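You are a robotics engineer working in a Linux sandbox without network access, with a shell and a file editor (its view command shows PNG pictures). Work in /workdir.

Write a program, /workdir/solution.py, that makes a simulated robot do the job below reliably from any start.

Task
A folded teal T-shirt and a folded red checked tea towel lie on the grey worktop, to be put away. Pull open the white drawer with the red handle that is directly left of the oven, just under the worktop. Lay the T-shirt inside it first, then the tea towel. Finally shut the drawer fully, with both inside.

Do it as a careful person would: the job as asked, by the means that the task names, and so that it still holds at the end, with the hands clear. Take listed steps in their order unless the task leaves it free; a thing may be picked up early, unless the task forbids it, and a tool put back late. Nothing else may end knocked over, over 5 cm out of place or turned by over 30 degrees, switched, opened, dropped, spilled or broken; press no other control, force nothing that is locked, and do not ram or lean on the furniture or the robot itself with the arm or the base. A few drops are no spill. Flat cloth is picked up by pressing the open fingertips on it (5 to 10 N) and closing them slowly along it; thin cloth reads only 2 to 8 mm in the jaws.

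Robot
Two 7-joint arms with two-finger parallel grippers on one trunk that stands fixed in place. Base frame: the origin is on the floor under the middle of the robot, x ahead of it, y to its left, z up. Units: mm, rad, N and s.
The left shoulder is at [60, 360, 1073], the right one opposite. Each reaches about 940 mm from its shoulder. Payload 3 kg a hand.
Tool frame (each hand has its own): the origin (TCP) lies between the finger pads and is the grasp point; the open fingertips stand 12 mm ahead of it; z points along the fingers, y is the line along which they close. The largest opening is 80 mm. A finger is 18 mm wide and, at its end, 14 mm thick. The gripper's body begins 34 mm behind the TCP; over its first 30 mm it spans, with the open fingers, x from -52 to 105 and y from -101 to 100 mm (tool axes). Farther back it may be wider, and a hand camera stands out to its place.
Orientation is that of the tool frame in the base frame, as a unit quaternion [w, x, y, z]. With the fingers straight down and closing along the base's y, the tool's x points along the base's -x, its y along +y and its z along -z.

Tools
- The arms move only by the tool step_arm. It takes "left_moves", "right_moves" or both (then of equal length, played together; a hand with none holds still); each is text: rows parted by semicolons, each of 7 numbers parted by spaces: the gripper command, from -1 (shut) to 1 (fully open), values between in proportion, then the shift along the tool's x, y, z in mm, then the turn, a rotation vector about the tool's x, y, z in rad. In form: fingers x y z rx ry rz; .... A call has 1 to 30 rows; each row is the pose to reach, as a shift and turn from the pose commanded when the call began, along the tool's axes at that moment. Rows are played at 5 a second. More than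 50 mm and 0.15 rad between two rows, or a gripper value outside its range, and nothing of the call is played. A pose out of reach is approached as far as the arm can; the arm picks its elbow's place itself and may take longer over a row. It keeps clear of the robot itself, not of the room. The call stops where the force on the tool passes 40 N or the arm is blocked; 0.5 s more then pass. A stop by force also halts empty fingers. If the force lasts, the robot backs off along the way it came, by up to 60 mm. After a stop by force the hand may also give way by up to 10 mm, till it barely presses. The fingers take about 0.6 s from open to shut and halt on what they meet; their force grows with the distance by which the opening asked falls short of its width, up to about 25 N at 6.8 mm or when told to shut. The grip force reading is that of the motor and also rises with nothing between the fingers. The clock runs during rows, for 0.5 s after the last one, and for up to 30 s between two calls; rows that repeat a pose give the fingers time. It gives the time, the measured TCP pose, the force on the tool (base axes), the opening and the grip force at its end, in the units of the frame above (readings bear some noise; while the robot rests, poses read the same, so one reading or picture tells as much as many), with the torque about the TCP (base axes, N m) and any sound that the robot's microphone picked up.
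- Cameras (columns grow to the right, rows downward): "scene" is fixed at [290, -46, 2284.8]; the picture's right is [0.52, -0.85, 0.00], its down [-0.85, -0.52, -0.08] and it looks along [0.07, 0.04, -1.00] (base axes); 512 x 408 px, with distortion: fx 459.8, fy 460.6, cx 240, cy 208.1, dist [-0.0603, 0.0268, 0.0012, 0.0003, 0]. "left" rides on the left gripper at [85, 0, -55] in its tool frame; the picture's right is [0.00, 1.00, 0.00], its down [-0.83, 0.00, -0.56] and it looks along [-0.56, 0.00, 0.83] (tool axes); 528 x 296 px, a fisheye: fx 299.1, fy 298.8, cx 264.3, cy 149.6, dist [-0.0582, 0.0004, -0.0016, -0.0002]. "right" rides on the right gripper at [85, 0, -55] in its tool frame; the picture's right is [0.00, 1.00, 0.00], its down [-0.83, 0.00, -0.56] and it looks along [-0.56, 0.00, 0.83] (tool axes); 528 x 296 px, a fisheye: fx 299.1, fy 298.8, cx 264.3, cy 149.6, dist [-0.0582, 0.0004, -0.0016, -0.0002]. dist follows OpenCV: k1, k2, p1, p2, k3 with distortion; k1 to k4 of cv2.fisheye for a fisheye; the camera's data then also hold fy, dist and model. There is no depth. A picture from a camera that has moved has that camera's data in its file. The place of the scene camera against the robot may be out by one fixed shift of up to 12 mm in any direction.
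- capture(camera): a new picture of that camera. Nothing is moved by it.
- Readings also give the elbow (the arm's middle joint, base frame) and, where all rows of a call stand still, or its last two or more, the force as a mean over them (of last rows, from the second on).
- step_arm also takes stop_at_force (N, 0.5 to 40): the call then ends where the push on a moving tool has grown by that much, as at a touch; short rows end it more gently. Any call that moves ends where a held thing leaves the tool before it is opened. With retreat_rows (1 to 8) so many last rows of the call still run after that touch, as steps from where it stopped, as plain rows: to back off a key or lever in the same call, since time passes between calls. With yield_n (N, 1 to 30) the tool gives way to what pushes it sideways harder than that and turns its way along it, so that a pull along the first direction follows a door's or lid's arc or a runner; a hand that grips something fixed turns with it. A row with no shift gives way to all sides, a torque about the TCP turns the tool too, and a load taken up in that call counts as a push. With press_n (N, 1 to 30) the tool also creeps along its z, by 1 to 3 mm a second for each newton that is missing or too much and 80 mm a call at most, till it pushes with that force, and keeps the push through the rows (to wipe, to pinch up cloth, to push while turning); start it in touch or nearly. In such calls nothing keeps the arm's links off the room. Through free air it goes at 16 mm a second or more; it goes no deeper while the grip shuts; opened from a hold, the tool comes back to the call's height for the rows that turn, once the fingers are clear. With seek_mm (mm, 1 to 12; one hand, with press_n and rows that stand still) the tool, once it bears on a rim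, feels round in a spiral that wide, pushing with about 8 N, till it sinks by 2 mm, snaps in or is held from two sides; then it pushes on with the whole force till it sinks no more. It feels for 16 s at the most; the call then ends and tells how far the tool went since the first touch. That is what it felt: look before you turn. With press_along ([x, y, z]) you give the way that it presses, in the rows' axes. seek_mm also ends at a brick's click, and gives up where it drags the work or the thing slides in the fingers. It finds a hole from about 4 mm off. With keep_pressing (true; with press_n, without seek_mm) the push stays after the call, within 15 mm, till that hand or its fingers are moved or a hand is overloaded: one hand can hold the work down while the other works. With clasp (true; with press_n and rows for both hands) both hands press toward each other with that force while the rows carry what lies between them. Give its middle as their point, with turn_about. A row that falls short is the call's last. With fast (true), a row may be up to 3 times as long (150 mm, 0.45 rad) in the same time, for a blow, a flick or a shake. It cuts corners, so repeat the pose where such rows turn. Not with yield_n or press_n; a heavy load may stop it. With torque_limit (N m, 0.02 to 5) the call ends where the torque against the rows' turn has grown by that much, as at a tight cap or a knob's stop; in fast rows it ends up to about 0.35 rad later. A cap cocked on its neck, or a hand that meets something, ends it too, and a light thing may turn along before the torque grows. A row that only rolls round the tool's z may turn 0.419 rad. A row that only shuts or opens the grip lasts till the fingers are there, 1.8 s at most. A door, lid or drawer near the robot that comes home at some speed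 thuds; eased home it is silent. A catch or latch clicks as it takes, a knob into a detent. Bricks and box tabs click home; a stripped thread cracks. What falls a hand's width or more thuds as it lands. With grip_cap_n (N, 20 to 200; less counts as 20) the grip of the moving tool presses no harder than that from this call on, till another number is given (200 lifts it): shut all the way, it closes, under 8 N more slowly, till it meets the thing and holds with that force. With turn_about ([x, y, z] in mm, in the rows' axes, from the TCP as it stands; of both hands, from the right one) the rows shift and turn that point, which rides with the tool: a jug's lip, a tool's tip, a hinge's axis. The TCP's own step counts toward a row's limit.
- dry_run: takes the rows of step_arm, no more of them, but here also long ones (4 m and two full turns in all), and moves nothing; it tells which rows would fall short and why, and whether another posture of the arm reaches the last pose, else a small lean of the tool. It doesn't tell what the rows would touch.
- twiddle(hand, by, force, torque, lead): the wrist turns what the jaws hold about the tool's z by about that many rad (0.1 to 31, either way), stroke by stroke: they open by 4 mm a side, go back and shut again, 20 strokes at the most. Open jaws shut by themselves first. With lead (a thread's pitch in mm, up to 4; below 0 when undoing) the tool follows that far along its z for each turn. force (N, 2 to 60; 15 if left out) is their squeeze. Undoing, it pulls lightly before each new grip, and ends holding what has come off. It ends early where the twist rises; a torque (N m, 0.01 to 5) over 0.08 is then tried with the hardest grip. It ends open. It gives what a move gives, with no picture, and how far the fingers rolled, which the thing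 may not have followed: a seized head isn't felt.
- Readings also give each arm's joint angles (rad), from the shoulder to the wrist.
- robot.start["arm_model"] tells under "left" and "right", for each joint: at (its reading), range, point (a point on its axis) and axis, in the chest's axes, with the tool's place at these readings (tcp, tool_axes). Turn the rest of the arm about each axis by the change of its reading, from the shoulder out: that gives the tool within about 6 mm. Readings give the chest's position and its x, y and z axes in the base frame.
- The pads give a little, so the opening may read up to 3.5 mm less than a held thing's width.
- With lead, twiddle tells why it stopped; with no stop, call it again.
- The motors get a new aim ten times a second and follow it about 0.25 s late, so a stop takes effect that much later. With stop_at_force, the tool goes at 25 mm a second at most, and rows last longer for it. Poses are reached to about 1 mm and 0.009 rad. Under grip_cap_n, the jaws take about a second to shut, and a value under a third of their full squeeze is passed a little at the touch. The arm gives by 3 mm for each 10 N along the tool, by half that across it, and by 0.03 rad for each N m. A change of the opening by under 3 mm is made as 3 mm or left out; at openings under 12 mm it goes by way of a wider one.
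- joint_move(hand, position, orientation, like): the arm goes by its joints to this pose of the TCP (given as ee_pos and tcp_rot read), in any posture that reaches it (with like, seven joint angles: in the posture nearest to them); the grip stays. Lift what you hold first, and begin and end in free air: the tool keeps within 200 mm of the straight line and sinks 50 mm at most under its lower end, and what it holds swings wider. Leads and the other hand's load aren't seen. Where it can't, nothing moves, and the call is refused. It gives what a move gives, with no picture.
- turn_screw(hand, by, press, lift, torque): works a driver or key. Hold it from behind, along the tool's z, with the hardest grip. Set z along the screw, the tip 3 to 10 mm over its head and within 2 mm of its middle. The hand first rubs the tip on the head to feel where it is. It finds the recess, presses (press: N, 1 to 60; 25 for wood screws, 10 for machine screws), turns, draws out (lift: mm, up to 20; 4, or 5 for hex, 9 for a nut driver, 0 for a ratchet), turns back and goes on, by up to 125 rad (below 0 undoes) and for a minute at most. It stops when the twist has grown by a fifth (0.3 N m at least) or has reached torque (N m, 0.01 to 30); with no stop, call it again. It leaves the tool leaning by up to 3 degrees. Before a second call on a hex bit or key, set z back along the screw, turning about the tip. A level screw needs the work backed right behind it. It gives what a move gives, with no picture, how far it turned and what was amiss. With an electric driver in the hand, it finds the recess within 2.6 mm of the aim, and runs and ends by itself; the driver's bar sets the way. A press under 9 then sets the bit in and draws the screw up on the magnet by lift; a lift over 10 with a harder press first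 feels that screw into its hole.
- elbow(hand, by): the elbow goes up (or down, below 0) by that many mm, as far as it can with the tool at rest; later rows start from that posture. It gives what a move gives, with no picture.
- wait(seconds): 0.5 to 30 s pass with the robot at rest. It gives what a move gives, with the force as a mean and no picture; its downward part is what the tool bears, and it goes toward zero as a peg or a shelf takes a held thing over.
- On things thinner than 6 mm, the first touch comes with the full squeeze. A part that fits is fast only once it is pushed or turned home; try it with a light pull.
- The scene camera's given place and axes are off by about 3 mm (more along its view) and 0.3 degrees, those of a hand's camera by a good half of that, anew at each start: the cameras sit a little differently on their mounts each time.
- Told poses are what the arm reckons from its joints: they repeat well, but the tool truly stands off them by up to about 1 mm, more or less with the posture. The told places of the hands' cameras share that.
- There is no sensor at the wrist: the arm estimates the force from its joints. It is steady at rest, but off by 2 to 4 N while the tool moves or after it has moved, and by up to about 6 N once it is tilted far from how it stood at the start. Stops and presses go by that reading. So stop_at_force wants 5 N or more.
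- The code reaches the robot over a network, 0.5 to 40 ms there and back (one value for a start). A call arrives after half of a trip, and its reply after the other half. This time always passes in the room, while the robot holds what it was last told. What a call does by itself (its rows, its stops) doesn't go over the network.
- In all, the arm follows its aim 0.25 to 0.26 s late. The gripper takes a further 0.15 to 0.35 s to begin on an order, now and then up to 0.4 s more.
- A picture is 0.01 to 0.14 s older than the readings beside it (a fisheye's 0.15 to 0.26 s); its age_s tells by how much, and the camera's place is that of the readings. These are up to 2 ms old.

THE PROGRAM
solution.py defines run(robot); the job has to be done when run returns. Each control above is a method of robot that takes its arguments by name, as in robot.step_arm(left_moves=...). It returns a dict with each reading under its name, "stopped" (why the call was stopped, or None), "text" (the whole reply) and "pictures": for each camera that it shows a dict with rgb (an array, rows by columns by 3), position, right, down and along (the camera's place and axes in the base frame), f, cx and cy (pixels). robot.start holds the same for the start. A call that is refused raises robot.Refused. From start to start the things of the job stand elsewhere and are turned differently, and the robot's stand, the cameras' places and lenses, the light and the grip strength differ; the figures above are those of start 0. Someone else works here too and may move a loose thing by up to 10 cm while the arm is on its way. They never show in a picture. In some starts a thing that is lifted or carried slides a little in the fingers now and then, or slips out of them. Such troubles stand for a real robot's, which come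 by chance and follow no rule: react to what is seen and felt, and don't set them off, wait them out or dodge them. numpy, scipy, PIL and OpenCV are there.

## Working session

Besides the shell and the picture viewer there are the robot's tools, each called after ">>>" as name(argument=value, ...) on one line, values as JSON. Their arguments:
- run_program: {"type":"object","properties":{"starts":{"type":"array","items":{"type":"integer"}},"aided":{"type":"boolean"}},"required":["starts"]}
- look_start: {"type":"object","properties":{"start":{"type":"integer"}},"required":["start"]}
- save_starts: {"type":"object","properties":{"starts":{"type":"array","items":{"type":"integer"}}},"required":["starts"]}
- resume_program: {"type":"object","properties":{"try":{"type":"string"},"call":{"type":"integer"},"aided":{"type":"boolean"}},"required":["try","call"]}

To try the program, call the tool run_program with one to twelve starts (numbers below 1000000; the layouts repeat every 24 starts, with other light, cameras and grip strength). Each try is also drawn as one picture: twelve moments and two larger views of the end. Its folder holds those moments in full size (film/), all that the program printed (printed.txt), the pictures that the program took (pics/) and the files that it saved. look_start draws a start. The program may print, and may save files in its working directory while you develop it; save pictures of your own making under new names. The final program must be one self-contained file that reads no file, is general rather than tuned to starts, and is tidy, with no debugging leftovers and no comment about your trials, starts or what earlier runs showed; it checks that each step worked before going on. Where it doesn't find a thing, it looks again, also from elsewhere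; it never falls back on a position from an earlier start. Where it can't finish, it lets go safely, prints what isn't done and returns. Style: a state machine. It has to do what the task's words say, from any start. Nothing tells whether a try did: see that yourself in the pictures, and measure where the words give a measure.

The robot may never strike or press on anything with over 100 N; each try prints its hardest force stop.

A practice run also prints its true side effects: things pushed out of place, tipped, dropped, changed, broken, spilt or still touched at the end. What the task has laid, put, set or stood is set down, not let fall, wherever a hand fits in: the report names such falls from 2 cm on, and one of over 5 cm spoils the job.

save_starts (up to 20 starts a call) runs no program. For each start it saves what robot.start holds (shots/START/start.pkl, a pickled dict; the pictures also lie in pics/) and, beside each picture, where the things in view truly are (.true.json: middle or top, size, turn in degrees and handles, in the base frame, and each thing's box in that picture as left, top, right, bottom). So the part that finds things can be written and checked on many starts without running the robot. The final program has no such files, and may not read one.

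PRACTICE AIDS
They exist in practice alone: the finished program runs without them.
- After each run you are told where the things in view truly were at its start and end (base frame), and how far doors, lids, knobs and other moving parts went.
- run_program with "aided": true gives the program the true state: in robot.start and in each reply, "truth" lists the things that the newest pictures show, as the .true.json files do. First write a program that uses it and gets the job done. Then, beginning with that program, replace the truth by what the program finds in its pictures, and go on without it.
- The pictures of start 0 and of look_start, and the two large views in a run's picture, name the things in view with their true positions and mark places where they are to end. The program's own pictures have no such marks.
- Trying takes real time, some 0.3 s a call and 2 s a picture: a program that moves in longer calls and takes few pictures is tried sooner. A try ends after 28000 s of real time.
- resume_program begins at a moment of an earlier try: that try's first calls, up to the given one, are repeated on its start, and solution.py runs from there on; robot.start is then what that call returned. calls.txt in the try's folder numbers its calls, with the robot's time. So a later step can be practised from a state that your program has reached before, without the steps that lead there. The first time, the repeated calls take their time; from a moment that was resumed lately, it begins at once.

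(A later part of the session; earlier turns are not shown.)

>>> run_program(starts=[13,19,18,1,6,2], aided=true)

```text
start 13: the program ran to its end; ended at 136 s after 91 calls; force stops 0; side effects: none; picture: runs/011_start13/film.png
truly, at the start (base frame, mm): cooker side drawer middle [858.0, 20.0, 778.0], slid to 0.0 (shut 0.0, open 405.0); t-shirt middle [838.0, 282.0, 903.0], its own corners (two of the hem, then the upper outer ends) [[1024.0, 237.0, 898.0], [1026.0, 326.0, 898.0], [874.0, 216.0, 903.0], [885.0, 346.0, 899.0]], the middle of its top edge [993.0, 281.0, 896.0], 28% lying open; tea towel middle [850.0, -79.0, 893.0], its own corners [[683.0, 35.0, 891.0], [685.0, 31.0, 893.0], [692.0, 32.0, 894.0], [696.0, 32.0, 896.0]], 27% lying open; oven mode dial middle [644.0, -290.0, 807.0], turned to -0.0 degrees (shut 0.0, open 270.0); hob power key middle [744.0, -430.0, 896.0], slid to -0.0 (shut 0.0, open 2.0); hob minus key middle [744.0, -470.0, 896.0], slid to -0.0 (shut 0.0, open 2.0); hob plus key middle [744.0, -510.0, 896.0], slid to -0.0 (shut 0.0, open 2.0); hob one zone key middle [744.0, -570.0, 896.0], slid to -0.0 (shut 0.0, open 2.0); moka pot top middle [898.0, -439.0, 1034.0], turned -105.0 degrees; moka pot middle [905.0, -415.0, 940.0], turned -105.0 degrees; moka pot lid middle [904.0, -416.0, 1087.0], turned to -0.0 degrees (shut 0.0, open 105.0); hob two zone key middle [744.0, -610.0, 896.0], slid to -0.0 (shut 0.0, open 2.0); oven temperature dial middle [643.0, -630.0, 807.0], turned to -0.0 degrees (shut 0.0, open 260.0); hob three zone key middle [744.0, -650.0, 896.0], slid to -0.0 (shut 0.0, open 2.0); hob four zone key middle [744.0, -690.0, 896.0], slid to -0.0 (shut 0.0, open 2.0)
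truly, at the end (base frame, mm): cooker side drawer middle [858.0, 20.0, 778.0], slid to 0.0 (shut 0.0, open 405.0); oven mode dial middle [644.0, -290.0, 807.0], turned to -0.0 degrees (shut 0.0, open 270.0)
truly, parts that move: cooker side drawer slides from 0 (shut) to 405 (open) mm: 0 at the start, 0 to 398.4 on the way, 0 at the end; oven mode dial turns from 0 (shut) to 270 (open) degrees: -0 at the start, -0 to -0 on the way, -0 at the end; hob power key slides from 0 (shut) to 2 (open) mm: -0 at the start, -0 to -0 on the way, -0 at the end; hob minus key slides from 0 (shut) to 2 (open) mm: -0 at the start, -0 to -0 on the way, -0 at the end; hob plus key slides from 0 (shut) to 2 (open) mm: -0 at the start, -0 to -0 on the way, -0 at the end; hob one zone key slides from 0 (shut) to 2 (open) mm: -0 at the start, -0 to -0 on the way, -0 at the end; moka pot lid turns from 0 (shut) to 105 (open) degrees: -0 at the start, -0 to -0 on the way, -0 at the end; hob two zone key slides from 0 (shut) to 2 (open) mm: -0 at the start, -0 to -0 on the way, -0 at the end
origin err [-0.3 -0.7  0.2]
The T-shirt and the tea towel are in the drawer, and it is shut.
survey feel_handle take_handle pull find pinch lift carry lay inspect find pinch lift carry lay inspect take_handle push verify t=135.8

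start 19: the program ran to its end; ended at 125 s after 81 calls; force stops 0; side effects: none; picture: runs/011_start19/film.png
truly, at the start (base frame, mm): cooker side drawer middle [758.0, -130.0, 778.0], slid to 0.0 (shut 0.0, open 405.0); t-shirt middle [738.0, 132.0, 903.0], its own corners (two of the hem, then the upper outer ends) [[924.0, 87.0, 898.0], [926.0, 176.0, 898.0], [774.0, 66.0, 903.0], [785.0, 197.0, 899.0]], the middle of its top edge [893.0, 131.0, 896.0], 28% lying open; tea towel middle [750.0, -228.0, 893.0], its own corners [[583.0, -114.0, 891.0], [585.0, -119.0, 893.0], [592.0, -118.0, 894.0], [596.0, -118.0, 896.0]], 27% lying open; hob power key middle [644.0, -580.0, 896.0], slid to -0.0 (shut 0.0, open 2.0); oven mode dial middle [544.0, -440.0, 807.0], turned to 0.0 degrees (shut 0.0, open 270.0); hob minus key middle [644.0, -620.0, 896.0], slid to -0.0 (shut 0.0, open 2.0); hob plus key middle [644.0, -660.0, 896.0], slid to -0.0 (shut 0.0, open 2.0); moka pot top middle [799.0, -589.0, 1034.0], turned -105.0 degrees; moka pot lid middle [804.0, -565.0, 1087.0], turned to -0.0 degrees (shut 0.0, open 105.0); hob one zone key middle [644.0, -720.0, 896.0], slid to -0.0 (shut 0.0, open 2.0); moka pot middle [805.0, -565.0, 940.0], turned -105.0 degrees; hob two zone key middle [644.0, -760.0, 896.0], slid to -0.0 (shut 0.0, open 2.0); hob three zone key middle [644.0, -800.0, 896.0], slid to -0.0 (shut 0.0, open 2.0); oven temperature dial middle [544.0, -780.0, 807.0], turned to 0.0 degrees (shut 0.0, open 260.0); hob four zone key middle [644.0, -840.0, 896.0], slid to -0.0 (shut 0.0, open 2.0)
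truly, at the end (base frame, mm): cooker side drawer middle [758.0, -130.0, 778.0], slid to 0.0 (shut 0.0, open 405.0); oven mode dial middle [544.0, -440.0, 807.0], turned to 0.0 degrees (shut 0.0, open 270.0)
truly, parts that move: cooker side drawer slides from 0 (shut) to 405 (open) mm: 0 at the start, 0 to 367.2 on the way, 0 at the end; hob power key slides from 0 (shut) to 2 (open) mm: -0 at the start, -0 to -0 on the way, -0 at the end; oven mode dial turns from 0 (shut) to 270 (open) degrees: 0 at the start, 0 to 0 on the way, 0 at the end; hob minus key slides from 0 (shut) to 2 (open) mm: -0 at the start, -0 to -0 on the way, -0 at the end; hob plus key slides from 0 (shut) to 2 (open) mm: -0 at the start, -0 to -0 on the way, -0 at the end; moka pot lid turns from 0 (shut) to 105 (open) degrees: -0 at the start, -0 to -0 on the way, -0 at the end; hob one zone key slides from 0 (shut) to 2 (open) mm: -0 at the start, -0 to -0 on the way, -0 at the end; hob two zone key slides from 0 (shut) to 2 (open) mm: -0 at the start, -0 to -0 on the way, -0 at the end
origin err [ 0.2  0.3 -1.2]
The T-shirt and the tea towel are in the drawer, and it is shut.
survey feel_handle take_handle pull find pinch lift carry lay inspect find pinch lift carry lay inspect take_handle push verify t=124.7

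start 18: the program ran to its end; ended at 151 s after 92 calls; force stops 0; side effects: none; picture: runs/011_start18/film.png
truly, at the start (base frame, mm): cooker side drawer middle [758.0, -80.0, 778.0], slid to 0.0 (shut 0.0, open 405.0); t-shirt middle [738.0, 182.0, 903.0], its own corners (two of the hem, then the upper outer ends) [[924.0, 137.0, 898.0], [926.0, 226.0, 898.0], [774.0, 116.0, 903.0], [785.0, 246.0, 899.0]], the middle of its top edge [893.0, 181.0, 896.0], 28% lying open; tea towel middle [750.0, -179.0, 893.0], its own corners [[583.0, -64.0, 891.0], [585.0, -69.0, 893.0], [592.0, -68.0, 894.0], [596.0, -68.0, 896.0]], 27% lying open; oven mode dial middle [543.0, -390.0, 807.0], turned to 0.0 degrees (shut 0.0, open 270.0); hob power key middle [644.0, -530.0, 896.0], slid to -0.0 (shut 0.0, open 2.0); hob minus key middle [644.0, -570.0, 896.0], slid to -0.0 (shut 0.0, open 2.0); hob plus key middle [644.0, -610.0, 896.0], slid to -0.0 (shut 0.0, open 2.0)
truly, at the end (base frame, mm): cooker side drawer middle [758.0, -80.0, 778.0], slid to 0.0 (shut 0.0, open 405.0); oven mode dial middle [543.0, -390.0, 807.0], turned to 0.0 degrees (shut 0.0, open 270.0)
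truly, parts that move: cooker side drawer slides from 0 (shut) to 405 (open) mm: 0 at the start, 0 to 364.6 on the way, 0 at the end; oven mode dial turns from 0 (shut) to 270 (open) degrees: 0 at the start, 0 to 0 on the way, 0 at the end; hob power key slides from 0 (shut) to 2 (open) mm: -0 at the start, -0 to -0 on the way, -0 at the end; hob minus key slides from 0 (shut) to 2 (open) mm: -0 at the start, -0 to -0 on the way, -0 at the end; hob plus key slides from 0 (shut) to 2 (open) mm: -0 at the start, -0 to -0 on the way, -0 at the end; hob one zone key slides from 0 (shut) to 2 (open) mm: -0 at the start, -0 to -0 on the way, -0 at the end; hob two zone key slides from 0 (shut) to 2 (open) mm: -0 at the start, -0 to -0 on the way, -0 at the end; moka pot lid turns from 0 (shut) to 105 (open) degrees: -0 at the start, -0 to -0 on the way, -0 at the end
origin err [-0.1 -1.  -0.1]
The T-shirt and the tea towel are in the drawer, and it is shut.
survey feel_handle take_handle pull find pinch lift carry carry lay inspect find pinch lift carry carry lay inspect take_handle push verify t=150.8

start 1: the program ran to its end; ended at 215 s after 135 calls; force stops 0; side effects: none; picture: runs/011_start1/film.png
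truly, at the start (base frame, mm): cooker side drawer middle [808.0, 70.0, 778.0], slid to 0.0 (shut 0.0, open 405.0); t-shirt middle [788.0, 332.0, 903.0], its own corners (two of the hem, then the upper outer ends) [[974.0, 287.0, 898.0], [976.0, 376.0, 898.0], [824.0, 266.0, 903.0], [835.0, 396.0, 899.0]], the middle of its top edge [943.0, 331.0, 896.0], 28% lying open; tea towel middle [800.0, -29.0, 893.0], its own corners [[633.0, 86.0, 891.0], [635.0, 81.0, 893.0], [642.0, 82.0, 894.0], [646.0, 82.0, 896.0]], 27% lying open; oven mode dial middle [594.0, -240.0, 807.0], turned to -0.0 degrees (shut 0.0, open 270.0); hob power key middle [694.0, -380.0, 896.0], slid to -0.0 (shut 0.0, open 2.0); hob minus key middle [694.0, -420.0, 896.0], slid to -0.0 (shut 0.0, open 2.0); hob plus key middle [694.0, -460.0, 896.0], slid to -0.0 (shut 0.0, open 2.0); moka pot top middle [848.0, -389.0, 1034.0], turned -105.0 degrees; moka pot middle [855.0, -365.0, 940.0], turned -105.0 degrees; hob one zone key middle [694.0, -520.0, 896.0], slid to -0.0 (shut 0.0, open 2.0)
truly, at the end (base frame, mm): cooker side drawer middle [808.0, 70.0, 778.0], slid to 0.0 (shut 0.0, open 405.0); oven mode dial middle [594.0, -240.0, 807.0], turned to -0.0 degrees (shut 0.0, open 270.0); hob power key middle [694.0, -380.0, 896.0], slid to -0.0 (shut 0.0, open 2.0); hob minus key middle [694.0, -420.0, 896.0], slid to -0.0 (shut 0.0, open 2.0)
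truly, parts that move: cooker side drawer slides from 0 (shut) to 405 (open) mm: 0 at the start, 0 to 396.7 on the way, 0 at the end; oven mode dial turns from 0 (shut) to 270 (open) degrees: -0 at the start, -0 to -0 on the way, -0 at the end; hob power key slides from 0 (shut) to 2 (open) mm: -0 at the start, -0 to -0 on the way, -0 at the end; hob minus key slides from 0 (shut) to 2 (open) mm: -0 at the start, -0 to -0 on the way, -0 at the end; hob plus key slides from 0 (shut) to 2 (open) mm: -0 at the start, -0 to -0 on the way, -0 at the end; hob one zone key slides from 0 (shut) to 2 (open) mm: -0 at the start, -0 to -0 on the way, -0 at the end; cooker side door turns from 0 (shut) to 92 (open) degrees: 0 at the start, 0 to 0 on the way, 0 at the end; dishwasher start button slides from 0 (shut) to 2 (open) mm: -0 at the start, -0 to -0 on the way, -0 at the end
origin err [ 0.  -5.3 -0.2]
The T-shirt and the tea towel are in the drawer, and it is shut.
survey feel_handle take_handle pull find pinch lift carry inspect find gather lift carry lay inspect find pinch lift carry inspect find gather lift carry lay inspect take_handle push verify t=215.4

start 6: the program ran to its end; ended at 244 s after 137 calls; force stops 0; side effects: none; picture: runs/011_start6/film.png
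truly, at the start (base frame, mm): cooker side drawer middle [808.0, -30.0, 778.0], slid to 0.0 (shut 0.0, open 405.0); t-shirt middle [788.0, 232.0, 903.0], its own corners (two of the hem, then the upper outer ends) [[974.0, 187.0, 898.0], [976.0, 276.0, 898.0], [824.0, 166.0, 903.0], [835.0, 296.0, 899.0]], the middle of its top edge [943.0, 231.0, 896.0], 28% lying open; tea towel middle [800.0, -129.0, 893.0], its own corners [[633.0, -14.0, 891.0], [635.0, -19.0, 893.0], [642.0, -18.0, 894.0], [646.0, -18.0, 896.0]], 27% lying open; oven mode dial middle [594.0, -340.0, 807.0], turned to 0.0 degrees (shut 0.0, open 270.0); hob power key middle [694.0, -480.0, 896.0], slid to -0.0 (shut 0.0, open 2.0); hob minus key middle [694.0, -520.0, 896.0], slid to -0.0 (shut 0.0, open 2.0); hob plus key middle [694.0, -560.0, 896.0], slid to -0.0 (shut 0.0, open 2.0); moka pot middle [855.0, -465.0, 940.0], turned -105.0 degrees; hob one zone key middle [694.0, -620.0, 896.0], slid to -0.0 (shut 0.0, open 2.0)
truly, at the end (base frame, mm): cooker side drawer middle [808.0, -30.0, 778.0], slid to 0.0 (shut 0.0, open 405.0); oven mode dial middle [594.0, -340.0, 807.0], turned to 0.0 degrees (shut 0.0, open 270.0)
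truly, parts that move: cooker side drawer slides from 0 (shut) to 405 (open) mm: 0 at the start, 0 to 395 on the way, 0 at the end; oven mode dial turns from 0 (shut) to 270 (open) degrees: 0 at the start, 0 to 0 on the way, 0 at the end; hob power key slides from 0 (shut) to 2 (open) mm: -0 at the start, -0 to -0 on the way, -0 at the end; hob minus key slides from 0 (shut) to 2 (open) mm: -0 at the start, -0 to -0 on the way, -0 at the end; hob plus key slides from 0 (shut) to 2 (open) mm: -0 at the start, -0 to -0 on the way, -0 at the end; hob one zone key slides from 0 (shut) to 2 (open) mm: -0 at the start, -0 to -0 on the way, -0 at the end; hob two zone key slides from 0 (shut) to 2 (open) mm: -0 at the start, -0 to -0 on the way, -0 at the end; oven temperature dial turns from 0 (shut) to 260 (open) degrees: 0 at the start, 0 to 0 on the way, 0 at the end
origin err [-0.3 -0.1 -0.7]
The T-shirt and the tea towel are in the drawer, and it is shut.
survey feel_handle take_handle pull find pinch lift carry lay inspect tuck inspect tuck inspect tuck inspect find pinch lift carry lay inspect tuck inspect take_handle push verify t=244.3

start 2: the program ran to its end; ended at 137 s after 84 calls; force stops 0; side effects: none; picture: runs/011_start2/film.png
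truly, at the start (base frame, mm): cooker side drawer middle [858.0, -80.0, 778.0], slid to 0.0 (shut 0.0, open 405.0); t-shirt middle [838.0, 182.0, 903.0], its own corners (two of the hem, then the upper outer ends) [[1024.0, 137.0, 898.0], [1026.0, 226.0, 898.0], [874.0, 116.0, 903.0], [885.0, 246.0, 899.0]], the middle of its top edge [993.0, 181.0, 896.0], 28% lying open; tea towel middle [850.0, -179.0, 893.0], its own corners [[683.0, -65.0, 891.0], [685.0, -69.0, 893.0], [692.0, -68.0, 894.0], [696.0, -68.0, 896.0]], 27% lying open; oven mode dial middle [643.0, -390.0, 807.0], turned to 0.0 degrees (shut 0.0, open 270.0); hob power key middle [744.0, -530.0, 896.0], slid to -0.0 (shut 0.0, open 2.0); dishwasher start button middle [647.0, 562.0, 771.0], slid to -0.0 (shut 0.0, open 2.0); hob minus key middle [744.0, -570.0, 896.0], slid to -0.0 (shut 0.0, open 2.0); hob plus key middle [744.0, -610.0, 896.0], slid to -0.0 (shut 0.0, open 2.0)
truly, at the end (base frame, mm): cooker side drawer middle [858.0, -80.0, 778.0], slid to 0.0 (shut 0.0, open 405.0); tea towel middle [731.0, -82.0, 816.0], its own corners [[652.0, 29.0, 813.0], [643.0, 20.0, 811.0], [636.0, 26.0, 809.0], [631.0, 27.0, 814.0]], 19% lying open; oven mode dial middle [643.0, -390.0, 807.0], turned to 0.0 degrees (shut 0.0, open 270.0)
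truly, parts that move: cooker side drawer slides from 0 (shut) to 405 (open) mm: 0 at the start, 0 to 396.1 on the way, 0 at the end; oven mode dial turns from 0 (shut) to 270 (open) degrees: 0 at the start, 0 to 0 on the way, 0 at the end; hob power key slides from 0 (shut) to 2 (open) mm: -0 at the start, -0 to -0 on the way, -0 at the end; dishwasher start button slides from 0 (shut) to 2 (open) mm: -0 at the start, -0 to -0 on the way, -0 at the end; hob minus key slides from 0 (shut) to 2 (open) mm: -0 at the start, -0 to -0 on the way, -0 at the end; hob plus key slides from 0 (shut) to 2 (open) mm: -0 at the start, -0 to -0 on the way, -0 at the end; cooker side door turns from 0 (shut) to 92 (open) degrees: 0 at the start, 0 to 0 on the way, 0 at the end; moka pot lid turns from 0 (shut) to 105 (open) degrees: -0 at the start, -0 to -0 on the way, -0 at the end
origin err [-0.3 -2.9  0.1]
The T-shirt and the tea towel are in the drawer, and it is shut.
survey feel_handle take_handle pull find pinch lift carry lay inspect find pinch lift carry lay inspect take_handle push verify t=136.4
```

```bash
cd /workdir; ls; ls runs | tail -20; wc -l dev/p1.py dev/p2.py dev/p3.py; cat dev/p1.py
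```

```text
dev
pics
runs
shots
solution.py
start0
008_start7
009_start0
009_start1
009_start10
009_start13
009_start19
009_start2
009_start3
009_start4
009_start6
010_start1
010_start13
010_start18
010_start19
011_start1
011_start13
011_start18
011_start19
011_start2
011_start6
  332 dev/p1.py
  129 dev/p2.py
  445 dev/p3.py
  906 total
"""Put the folded T-shirt and the folded tea towel away in the drawer left of the oven.

The hand cameras find the drawer's handle and the worktop's edge. These fix the kitchen frame:
its origin is the middle of the shut drawer's handle, x points into the cabinet, y to the left
and z up. Each cloth is pinched at its near edge with both hands, so that it hangs flat and
stays folded, and is laid into the drawer from the back to the front.
Lengths are in mm, forces in N, angles in degrees.
"""
import itertools
from collections import Counter, namedtuple
from enum import Enum, auto

import cv2
import numpy as np
from scipy.ndimage import gaussian_filter1d, map_coordinates
from scipy.optimize import least_squares
from scipy.spatial import cKDTree
from scipy.spatial.transform import Rotation
from scipy.stats import siegelslopes

HANDS = ("left", "right")
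SIDE = {"left": 1, "right": -1}
OTHER = {"left": "right", "right": "left"}
OPEN, AJAR, SHUT = 1.0, 0.1, -1.0

# The robot.
FINGERTIP = np.array([9.0, 14.0, 12.0])  # half width, thickness, reach beyond the TCP
HANDLE_STOP_X = 157                      # nearer than this, the drawer meets the robot's stand
MAX_ROWS = 30
PINCH_PRESS = 8
EMPTY = 0.5                              # shut jaws that read less hold nothing
HAND_HALF_LENGTH = 108                   # of the gripper's body, with some room to spare
BITE = 2                                 # how far behind the TCP the handle is gripped

# The drawer's build, in the kitchen frame.
BOW_SPAN, BOW_DEPTH, BOW_RADIUS = 48, 35, 5
FRONT_OUTER, FRONT_INNER, FRONT_TOP, FRONT_HALF_WIDTH = 37, 55, 56, 180
INNER_HALF_WIDTH, WALL, RIM, FLOOR = 145, 14, 26, -60
WORKTOP_UNDERSIDE, WORKTOP, EDGE, WORKTOP_DEPTH = 61, 81, -4, 540
TRAVEL = 397

CELL = 4  # the mesh of the maps drawn of cloth

Pose = namedtuple("Pose", "place turn grip", defaults=(None, None, None))

# inset, pitch: of the pinch at the near edge. firm: the jaws' reading with every layer in them.
# bed: the height of what it is laid on.
Cloth = namedtuple("Cloth", "name colour thickness inset pitch firm bed")
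SHIRT = Cloth("T-shirt", "teal", thickness=20, inset=30, pitch=8, firm=4.0, bed=FLOOR)
TOWEL = Cloth("tea towel", "red", thickness=6, inset=28, pitch=3, firm=2.4, bed=FLOOR + 30)


# ---------------------------------------------------------------------------- geometry

def vec(*values):
    return np.array(values, float)


def about(axis, degrees):
    return Rotation.from_euler(axis, degrees, degrees=True).as_matrix()


def turn_between(start, end):
    return Rotation.from_matrix(end @ start.T).as_rotvec()


def facing(pitch=0, yaw=0):
    """Fingers down and pitched forward, closing sideways, the camera toward the robot."""
    return about("z", yaw) @ about("y", -pitch) @ np.diag([-1.0, 1.0, -1.0])


def edgewise(hand, lean=0, pitch=0, yaw=0):
    """Fingers closing fore and aft, the camera outward, the wrist leaning to its own side."""
    side = SIDE[hand]
    return about("z", yaw) @ about("y", -pitch) @ about("x", -side * lean) @ facing(0, -90 * side)


def tip_drop(turn):
    """How far the lowest corner of the open fingertips lies under the TCP."""
    return float(np.abs(turn[2]) @ (FINGERTIP + vec(0, 40, 0)))


def grid(xs, ys, zs):
    return np.stack(np.meshgrid(xs, ys, zs, indexing="ij"), -1).astype(float)


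def level(xs, ys, z):
    """A level map's points, between these bounds of x and y."""
    return grid(np.arange(*xs, CELL), np.arange(*ys, CELL), [z])[:, :, 0]


def pieces(mask, least):
    """The connected parts of a mask that have so many cells at least, the largest first."""
    count, labels, stats, _ = cv2.connectedComponentsWithStats(mask.astype(np.uint8))
    areas = stats[:, cv2.CC_STAT_AREA]
    return [labels == i for i in sorted(range(1, count), key=lambda i: -areas[i]) if areas[i] >= least]


def morph(mask, operation, size):
    kernel = np.ones((size, size), np.uint8)
    return cv2.morphologyEx(np.pad(mask.astype(np.uint8), size), operation, kernel)[size:-size, size:-size] > 0


# ---------------------------------------------------------------------------- seeing

class View:
    """A hand camera's picture, which is asked about points of the arms' working frame."""

    def __init__(self, picture, arms, hand):
        self.picture, self.arms = picture, arms
        rgb = cv2.GaussianBlur(np.asarray(picture["rgb"], np.float32), (0, 0), 0.8)
        self.light = rgb.mean(2)
        red, green, blue = np.moveaxis(np.log(rgb + 4), -1, 0)
        redness, yellowness = red - green, green - blue
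        grey = (np.abs(redness) < 0.25) & (np.abs(yellowness) < 0.3)
        if grey.any():
            redness, yellowness = redness - np.median(redness[grey]), yellowness - np.median(yellowness[grey])
        self.colours = {"red": (redness > 0.36) & (yellowness < 0.5 * redness),
                        "teal": redness + yellowness / 2 < -0.22}
        self.clear = np.ones(self.light.shape, np.uint8)
        half = arms.width(hand) / 2
        for side in (1, -1):
            finger = grid([-13, 13], side * vec(half - 3, half + 28), [-36, 15]).reshape(-1, 3)
            outline, _ = self.project(arms.place(hand) + finger @ arms.turn(hand).T)
            cv2.fillConvexPoly(self.clear, cv2.convexHull(outline.astype(np.int32)), 0)

    @property
    def place(self):
        return self.arms.to_frame(self.picture["position"])

    @property
    def axes(self):
        return np.array([self.picture[k] for k in ("right", "down", "along")], float) @ self.arms.axes

    def lens(self):
        p = self.picture
        matrix = np.array([[p["f"], 0, p["cx"]], [0, p.get("fy", p["f"]), p["cy"]], [0, 0, 1]], float)
        return matrix, np.array(p.get("dist", (0, 0, 0, 0)), float)[:4]

    def project(self, points):
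        """The pixels of these points, and which of them lie in the picture."""
        matrix, dist = self.lens()
        local = (points - self.place) @ self.axes.T
        radius = np.hypot(local[..., 0], local[..., 1]) + 1e-9
        angle = np.minimum(np.arctan2(radius, local[..., 2]), 1.5)
        bent = angle * (1 + sum(k * angle ** (2 * i + 2) for i, k in enumerate(dist)))
        pixels = local[..., :2] * (bent / radius)[..., None] * np.diag(matrix)[:2] + matrix[:2, 2]
        size = vec(*self.light.shape[::-1])
        return pixels, ((pixels >= 1) & (pixels <= size - 2)).all(-1)

    def ray(self, pixel):
        x, y = cv2.fisheye.undistortPoints(np.reshape(pixel, (1, 1, 2)).astype(float), *self.lens())[0, 0]
        direction = vec(x, y, 1) @ self.axes
        return direction / np.linalg.norm(direction)

    def sample(self, image, points):
        """The image's values at these points, and which of them the camera sees."""
        pixels, inside = self.project(points)
        where = np.moveaxis(pixels[..., ::-1], -1, 0)
        values = map_coordinates(image.astype(np.float32), where, order=1, mode="nearest")
        return values, inside & (map_coordinates(self.clear, where, order=0, mode="nearest") > 0)


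def bow(middle, count):
    angle = np.linspace(-np.pi / 2, np.pi / 2, count)
    return middle + np.c_[BOW_DEPTH * (1 - np.cos(angle)), BOW_SPAN * np.sin(angle), np.zeros(count)]


def fit_bow(views, blobs, guess):
    """Fit a level bow handle to one red blob in each view: its middle and the misfit."""
    spots = [np.argwhere(blob)[::2, ::-1].astype(float) for blob in blobs]
    gaps = [cv2.distanceTransform((~blob).astype(np.uint8), cv2.DIST_L2, 3) for blob in blobs]

    def misfit(shift):
        parts = []
        for view, spot, gap in zip(views, spots, gaps):
            scale = np.linalg.norm(guess - view.place) / view.picture["f"]
            curve, _ = view.project(bow(guess + shift, 161))
            parts.append(cKDTree(curve).query(spot)[0] * scale / np.sqrt(len(spot)))
            off, seen = view.sample(gap, bow(guess + shift, 25)[2:-2])
            parts.append(off * seen * scale / np.sqrt(len(off)))
        return np.concatenate(parts)

    fit = least_squares(misfit, np.ones(3), diff_step=0.05, x_scale=10, max_nfev=30)
    return guess + fit.x, float(np.sqrt(2 * fit.cost / len(views)))


def brightness(view, points):
    values, seen = view.sample(view.light, points)
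    return float(np.median(values[seen])) if seen.mean() > 0.3 else None


def beside_oven(view, handle):
    """Is this handle's front white, with the dark oven next to it on the right?"""
    heights = np.arange(-70, -29, 10)
    front = brightness(view, handle + grid([FRONT_OUTER], np.arange(-120, 121, 15), heights))
    oven = brightness(view, handle + grid([FRONT_OUTER], -FRONT_HALF_WIDTH - np.arange(25, 101, 15), heights))
    return front is not None and oven is not None and oven < 0.55 * front


def find_handle(views):
    """The middle of the highest level red handle left of the oven, from two views."""
    blobs = [[b for b in pieces(v.colours["red"], 60) if b.sum() < 4000] for v in views]
    rays = [[v.ray(np.argwhere(b).mean(0)[::-1]) for b in found] for v, found in zip(views, blobs)]
    candidates = []
    for (first, ray_a), (second, ray_b) in itertools.product(*map(zip, blobs, rays)):
        lengths = np.linalg.lstsq(np.c_[ray_a, -ray_b], views[1].place - views[0].place, rcond=None)[0]
        a, b = views[0].place + lengths[0] * ray_a, views[1].place + lengths[1] * ray_b
        if lengths.min() < 100 or lengths.max() > 800 or np.linalg.norm(a - b) > 18:
            continue
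        middle, misfit = fit_bow(views, (first, second), (a + b) / 2 - vec(BOW_DEPTH / 3, 0, 0))
        if misfit < BOW_RADIUS and any(beside_oven(view, middle) for view in views):
            candidates.append(middle)
    return max(candidates, key=lambda middle: middle[2], default=None)


def refine_handle(views, guess):
    """The middle of the handle that all of these views show near the guess."""
    blobs = []
    for view in views:
        curve, _ = view.project(bow(guess, 25))
        tree, reach = cKDTree(curve), 25 * view.picture["f"] / np.linalg.norm(guess - view.place)
        near = [b for b in pieces(view.colours["red"], 30) if tree.query(np.argwhere(b)[::5, ::-1])[0].max() < reach]
        if not near:
            return None
        blobs.append(np.any(near, axis=0))
    middle, misfit = fit_bow(views, blobs, guess)
    return middle if misfit < BOW_RADIUS else None


def find_on_runner(view):
    """How far the drawer is out, by where on its way the red bow shows against the white front."""
    outs = np.arange(-4.0, TRAVEL + 20, 2)
    bows = bow(np.zeros(3), 25)[3:-3] - outs[:, None, None] * vec(1, 0, 0)
    on, seen = view.sample(view.colours["red"], bows)
    beside = [view.sample(view.colours["red"], bows + vec(0, 0, step))[0] for step in (-12, 12)]
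    match = ((on - np.maximum(*beside)) * seen).sum(1) / np.maximum(seen.sum(1), 10)
    return float(outs[match > match.max() - 0.05].mean()) if match.max() > 0.7 else None


def find_worktop_yaw(views, handle):
    """The direction of the line where the dark worktop hides the white fronts."""
    xs, ys = np.arange(-70.0, 70.0), np.arange(-FRONT_HALF_WIDTH + 20, 500.0, 8)
    points = handle + grid(xs, ys, [WORKTOP_UNDERSIDE])[:, :, 0]
    slopes = []
    for view in views:
        light, seen = view.sample(view.light, points)
        fall = gaussian_filter1d(light, 1.5, axis=0, order=1)
        row = np.clip(fall.argmin(0), 8, len(xs) - 9)
        column = np.arange(len(ys))
        good = seen[row - 8, column] & seen[row + 8, column] & (light[row + 8, column] < 0.6 * light[row - 8, column])
        if good.sum() >= 25:
            slope, offset = siegelslopes(xs[row][good], ys[good])
            good &= np.abs(xs[row] - offset - slope * ys) < 3
            if good.sum() >= 25:
                slopes.append(np.polyfit(ys[good], xs[row][good], 1)[0])
    return -np.degrees(np.arctan(np.mean(slopes))) if slopes else None


def cloth_map(views, cloth, points, weave=7):
    """The cells of a map that show this cloth in every view that sees them.

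    Gaps of up to `weave` cells, such as the white lines of a check, count as cloth.
    """
    agreed, seen_at_all = np.ones(points.shape[:-1], bool), np.zeros(points.shape[:-1], bool)
    for view in views:
        share, seen = view.sample(view.colours[cloth.colour], points)
        agreed &= ~seen | morph((share > 0.5) & seen, cv2.MORPH_CLOSE, weave)
        seen_at_all |= seen
    return agreed & seen_at_all


class Outline:
    """The shape of a cloth on the worktop; u runs away from the robot along it, v across it."""

    def __init__(self, cells):
        self.cells = cells
        self.middle = cells.mean(0)
        self.yaw = (cv2.minAreaRect(cells[:, :2].astype(np.float32))[2] + 45) % 90 - 45
        self.u, self.v, _ = (cells @ about("z", self.yaw)).T
        self.length, self.width = np.ptp(self.u) + CELL, np.ptp(self.v) + CELL
        self.is_flat = len(cells) * CELL ** 2 > 0.8 * self.length * self.width and self.width > 190

    def corner_grips(self, inset):
        """For each hand a point so far in from the near edge, toward that hand's corner."""
        hem = self.v[self.u < self.u.min() + 90]
        grips = {}
        for hand in HANDS:
            v = (hem.min() + hem.max()) / 2 + SIDE[hand] * max(72, 0.28 * self.width)
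            u = self.u[np.abs(self.v - v) <= np.abs(self.v - v).min() + 10].min() - CELL / 2
            grips[hand] = about("z", self.yaw) @ vec(u + inset, v, WORKTOP)
        return grips

    def is_still_there(self, views, cloth):
        """Does cloth still show just behind the near edge, and none before it?"""
        near, right, left = self.u.min(), self.v.min(), self.v.max()
        points = level((near - 32, near + 140), (right - 20, left + 20), self.middle[2])
        shown = cloth_map(views, cloth, points @ about("z", self.yaw).T)
        depth, within = points[..., 0] - near, (points[..., 1] > right + 22) & (points[..., 1] < left - 22)
        return shown[within & (depth > 36) & (depth < 100)].mean() > 0.92 and shown[within & (depth < -12)].mean() < 0.2

    def single_grips(self):
        """Points well inside the cloth for one hand, from its middle toward its near edge."""
        support = cKDTree(self.cells).query_ball_point(self.cells, 18, return_length=True)
        inner = self.cells[support >= 0.9 * support.max()]
        aims = [self.middle - vec(back, 0, 0) for back in (0, 50, 100, 150)]
        return [np.r_[inner[np.linalg.norm(inner - aim, axis=1).argmin(), :2], WORKTOP] for aim in aims]


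def find_on_worktop(views, cloth):
    points = level((EDGE + 12, WORKTOP_DEPTH), (-600, 750), WORKTOP + cloth.thickness)
    found = pieces(morph(cloth_map(views, cloth, points), cv2.MORPH_OPEN, 3), 100)
    return Outline(points[found[0]]) if found else None


def area_in_drawer(views, cloth, front):
    """How much of the open part of the drawer shows this cloth."""
    points = level((front + 10, EDGE), (10 - INNER_HALF_WIDTH, INNER_HALF_WIDTH - 9), cloth.bed + cloth.thickness)
    return morph(cloth_map(views, cloth, points), cv2.MORPH_OPEN, 3).sum() * CELL ** 2


def find_on_rim(views, cloth, front):
    """The points of the longest stretch of the drawer's rim that this cloth lies on, or None."""
    across = vec(-2, 2)
    sides = [grid(np.arange(front, EDGE - 15, CELL), side * (INNER_HALF_WIDTH + WALL / 2) + across, [RIM])[:, :, 0]
             for side in (1, -1)]
    top = grid(front - (FRONT_INNER - FRONT_OUTER) / 2 + across, np.arange(-170, 171, CELL), [FRONT_TOP])[:, :, 0]
    covered = []
    for points in sides + [top.swapaxes(0, 1)]:
        shown = morph(cloth_map(views, cloth, points, weave=1).all(1, keepdims=True), cv2.MORPH_CLOSE, 5)
        covered += [points[run[:, 0], 0] for run in pieces(shown, 6)]
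    return max(covered, key=len, default=None)
```

```bash
cd /workdir; cat dev/p2.py
```

```text
# ---------------------------------------------------------------------------- moving

class Arms:
    """Both arms, moved and read in an upright working frame."""

    def __init__(self, robot):
        self.robot = robot
        self.reading = dict(robot.start)
        self.origin, self.axes = np.zeros(3), np.eye(3)
        self.grip = {hand: OPEN for hand in HANDS}
        self.rest_joints = {hand: self.joints(hand) for hand in HANDS}

    def call(self, control, **arguments):
        reply = getattr(self.robot, control)(**arguments)
        self.reading.update(reply)
        return reply

    def to_frame(self, point):
        return (np.asarray(point, float) - self.origin) @ self.axes

    def to_base(self, point):
        return self.origin + self.axes @ point

    def place(self, hand):
        return self.to_frame(self.reading[hand + "_ee_pos"])

    def turn(self, hand):
        return self.axes.T @ Rotation.from_quat(np.roll(self.reading[hand + "_tcp_rot"], -1)).as_matrix()

    def force(self, hand):
        return np.asarray(self.reading[hand + "_force"], float) @ self.axes

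    def width(self, hand):
        return float(self.reading[hand + "_width"])

    def joints(self, hand):
        return [float(angle) for angle in self.reading[hand + "_joint angles"]]

    def look(self, hands=HANDS):
        return [View(self.call("capture", camera=hand)["pictures"][hand], self, hand) for hand in hands]

    def completed(self, hand, way):
        """The way from the hand's present pose on, with what a pose leaves out carried over."""
        poses = [Pose(self.place(hand), self.turn(hand), self.grip[hand])]
        for pose in way:
            poses.append(Pose(*(old if new is None else new for old, new in zip(poses[-1], pose))))
        return poses

    def text(self, hand, rows):
        place, turn = self.place(hand), self.turn(hand)
        numbers = [np.r_[r.grip, (r.place - place) @ turn, turn_between(turn, r.turn) @ turn] for r in rows]
        return ";".join(" ".join(f"{n:.4f}" for n in row) for row in numbers)

    def is_at(self, hand, pose):
        return (np.linalg.norm(self.place(hand) - pose.place) < 12
                and np.linalg.norm(turn_between(self.turn(hand), pose.turn)) < 0.1)

    def can_reach(self, hand, way):
        moves = {hand + "_moves": self.text(hand, self.completed(hand, way)[1:])}
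        return "every row is in reach" in self.robot.dry_run(**moves)["text"]

    def move(self, ways, pace=40, rest=0, **options):
        """Lead hands through their poses together, by `pace` mm a row; True if they got there."""
        ways = {hand: self.completed(hand, way) for hand, way in ways.items()}
        rows = {hand: [] for hand in ways}
        for legs in zip(*(zip(way, way[1:]) for way in ways.values())):
            turns = [turn_between(a.turn, b.turn) for a, b in legs]
            count = int(np.ceil(max([1e-6] + [np.linalg.norm(b.place - a.place) / pace for a, b in legs]
                                    + [np.linalg.norm(turn) / 0.11 for turn in turns])))
            for hand, (a, b), turn in zip(ways, legs, turns):
                rows[hand] += [Pose(a.place + s * (b.place - a.place),
                                    Rotation.from_rotvec(s * turn).as_matrix() @ a.turn,
                                    a.grip + s * (b.grip - a.grip)) for s in np.arange(1, count + 1) / count]
        rows = {hand: row + row[-1:] * rest for hand, row in rows.items()}
        for first in range(0, len(next(iter(rows.values()))), MAX_ROWS):
            part = {hand: row[first:first + MAX_ROWS] for hand, row in rows.items()}
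            if first and any(np.linalg.norm(part[hand][0].place - self.place(hand)) > 49 for hand in part):
                return False
            moves = {hand + "_moves": self.text(hand, part[hand]) for hand in part}
            reply = self.call("step_arm", **moves, **options)
            self.grip.update({hand: part[hand][-1].grip for hand in part})
            if reply["stopped"] or not all(self.is_at(hand, part[hand][-1]) for hand in part):
                return False
        return True

    def swing(self, hand, pose, like=None):
        """Go to a pose in free air by the joints, in a posture like the given or the resting one."""
        turn = Rotation.from_matrix(self.axes @ pose.turn).as_quat()
        try:
            self.call("joint_move", hand=hand, position=self.to_base(pose.place).tolist(),
                      orientation=np.roll(turn, 1).tolist(), like=like or self.rest_joints[hand])
        except self.robot.Refused:
            return False
        return self.is_at(hand, pose)

    def travel(self, poses):
        """Take empty hands through free air; one that is held up on the way goes by its joints."""
        if self.move({hand: [pose] for hand, pose in poses.items()}, pace=45):
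            return True
        goals = {hand: self.completed(hand, [pose])[-1] for hand, pose in poses.items()}
        for _ in range(2):
            for hand, goal in goals.items():
                if not self.is_at(hand, goal) and not self.move({hand: [goal]}):
                    self.swing(hand, goal)
        return all(self.is_at(hand, goal) for hand, goal in goals.items())

    def rise(self, height, hands=HANDS):
        """Lift hands straight up to this height at least."""
        low = [hand for hand in hands if self.place(hand)[2] < height - 5]
        return not low or self.move({hand: [Pose(np.r_[self.place(hand)[:2], height])] for hand in low})

    def set_grip(self, hands, grip):
        """Open or shut the fingers where they stand; a stop does not leave them half way."""
        for _ in range(3):
            if self.move({hand: [Pose(grip=grip)] for hand in hands}):
                break

    def pinch(self, hands):
        """Press the open fingertips down on cloth and shut them slowly along it."""
        down = np.mean([-self.turn(hand)[2] for hand in hands], axis=0)
        press = dict(press_n=PINCH_PRESS, press_along=down.round(4).tolist())
        self.move({hand: [Pose()] for hand in hands}, rest=6, **press)
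        for _ in range(6):
            steps = {hand: np.linspace(self.width(hand) / 40 - 1, SHUT, 6)[1:] for hand in hands}
            self.move({hand: [Pose(grip=grip) for grip in steps[hand]] for hand in hands}, rest=1, **press)
            if not self.reading["stopped"] and max(map(self.width, hands)) < 30:
                break
```

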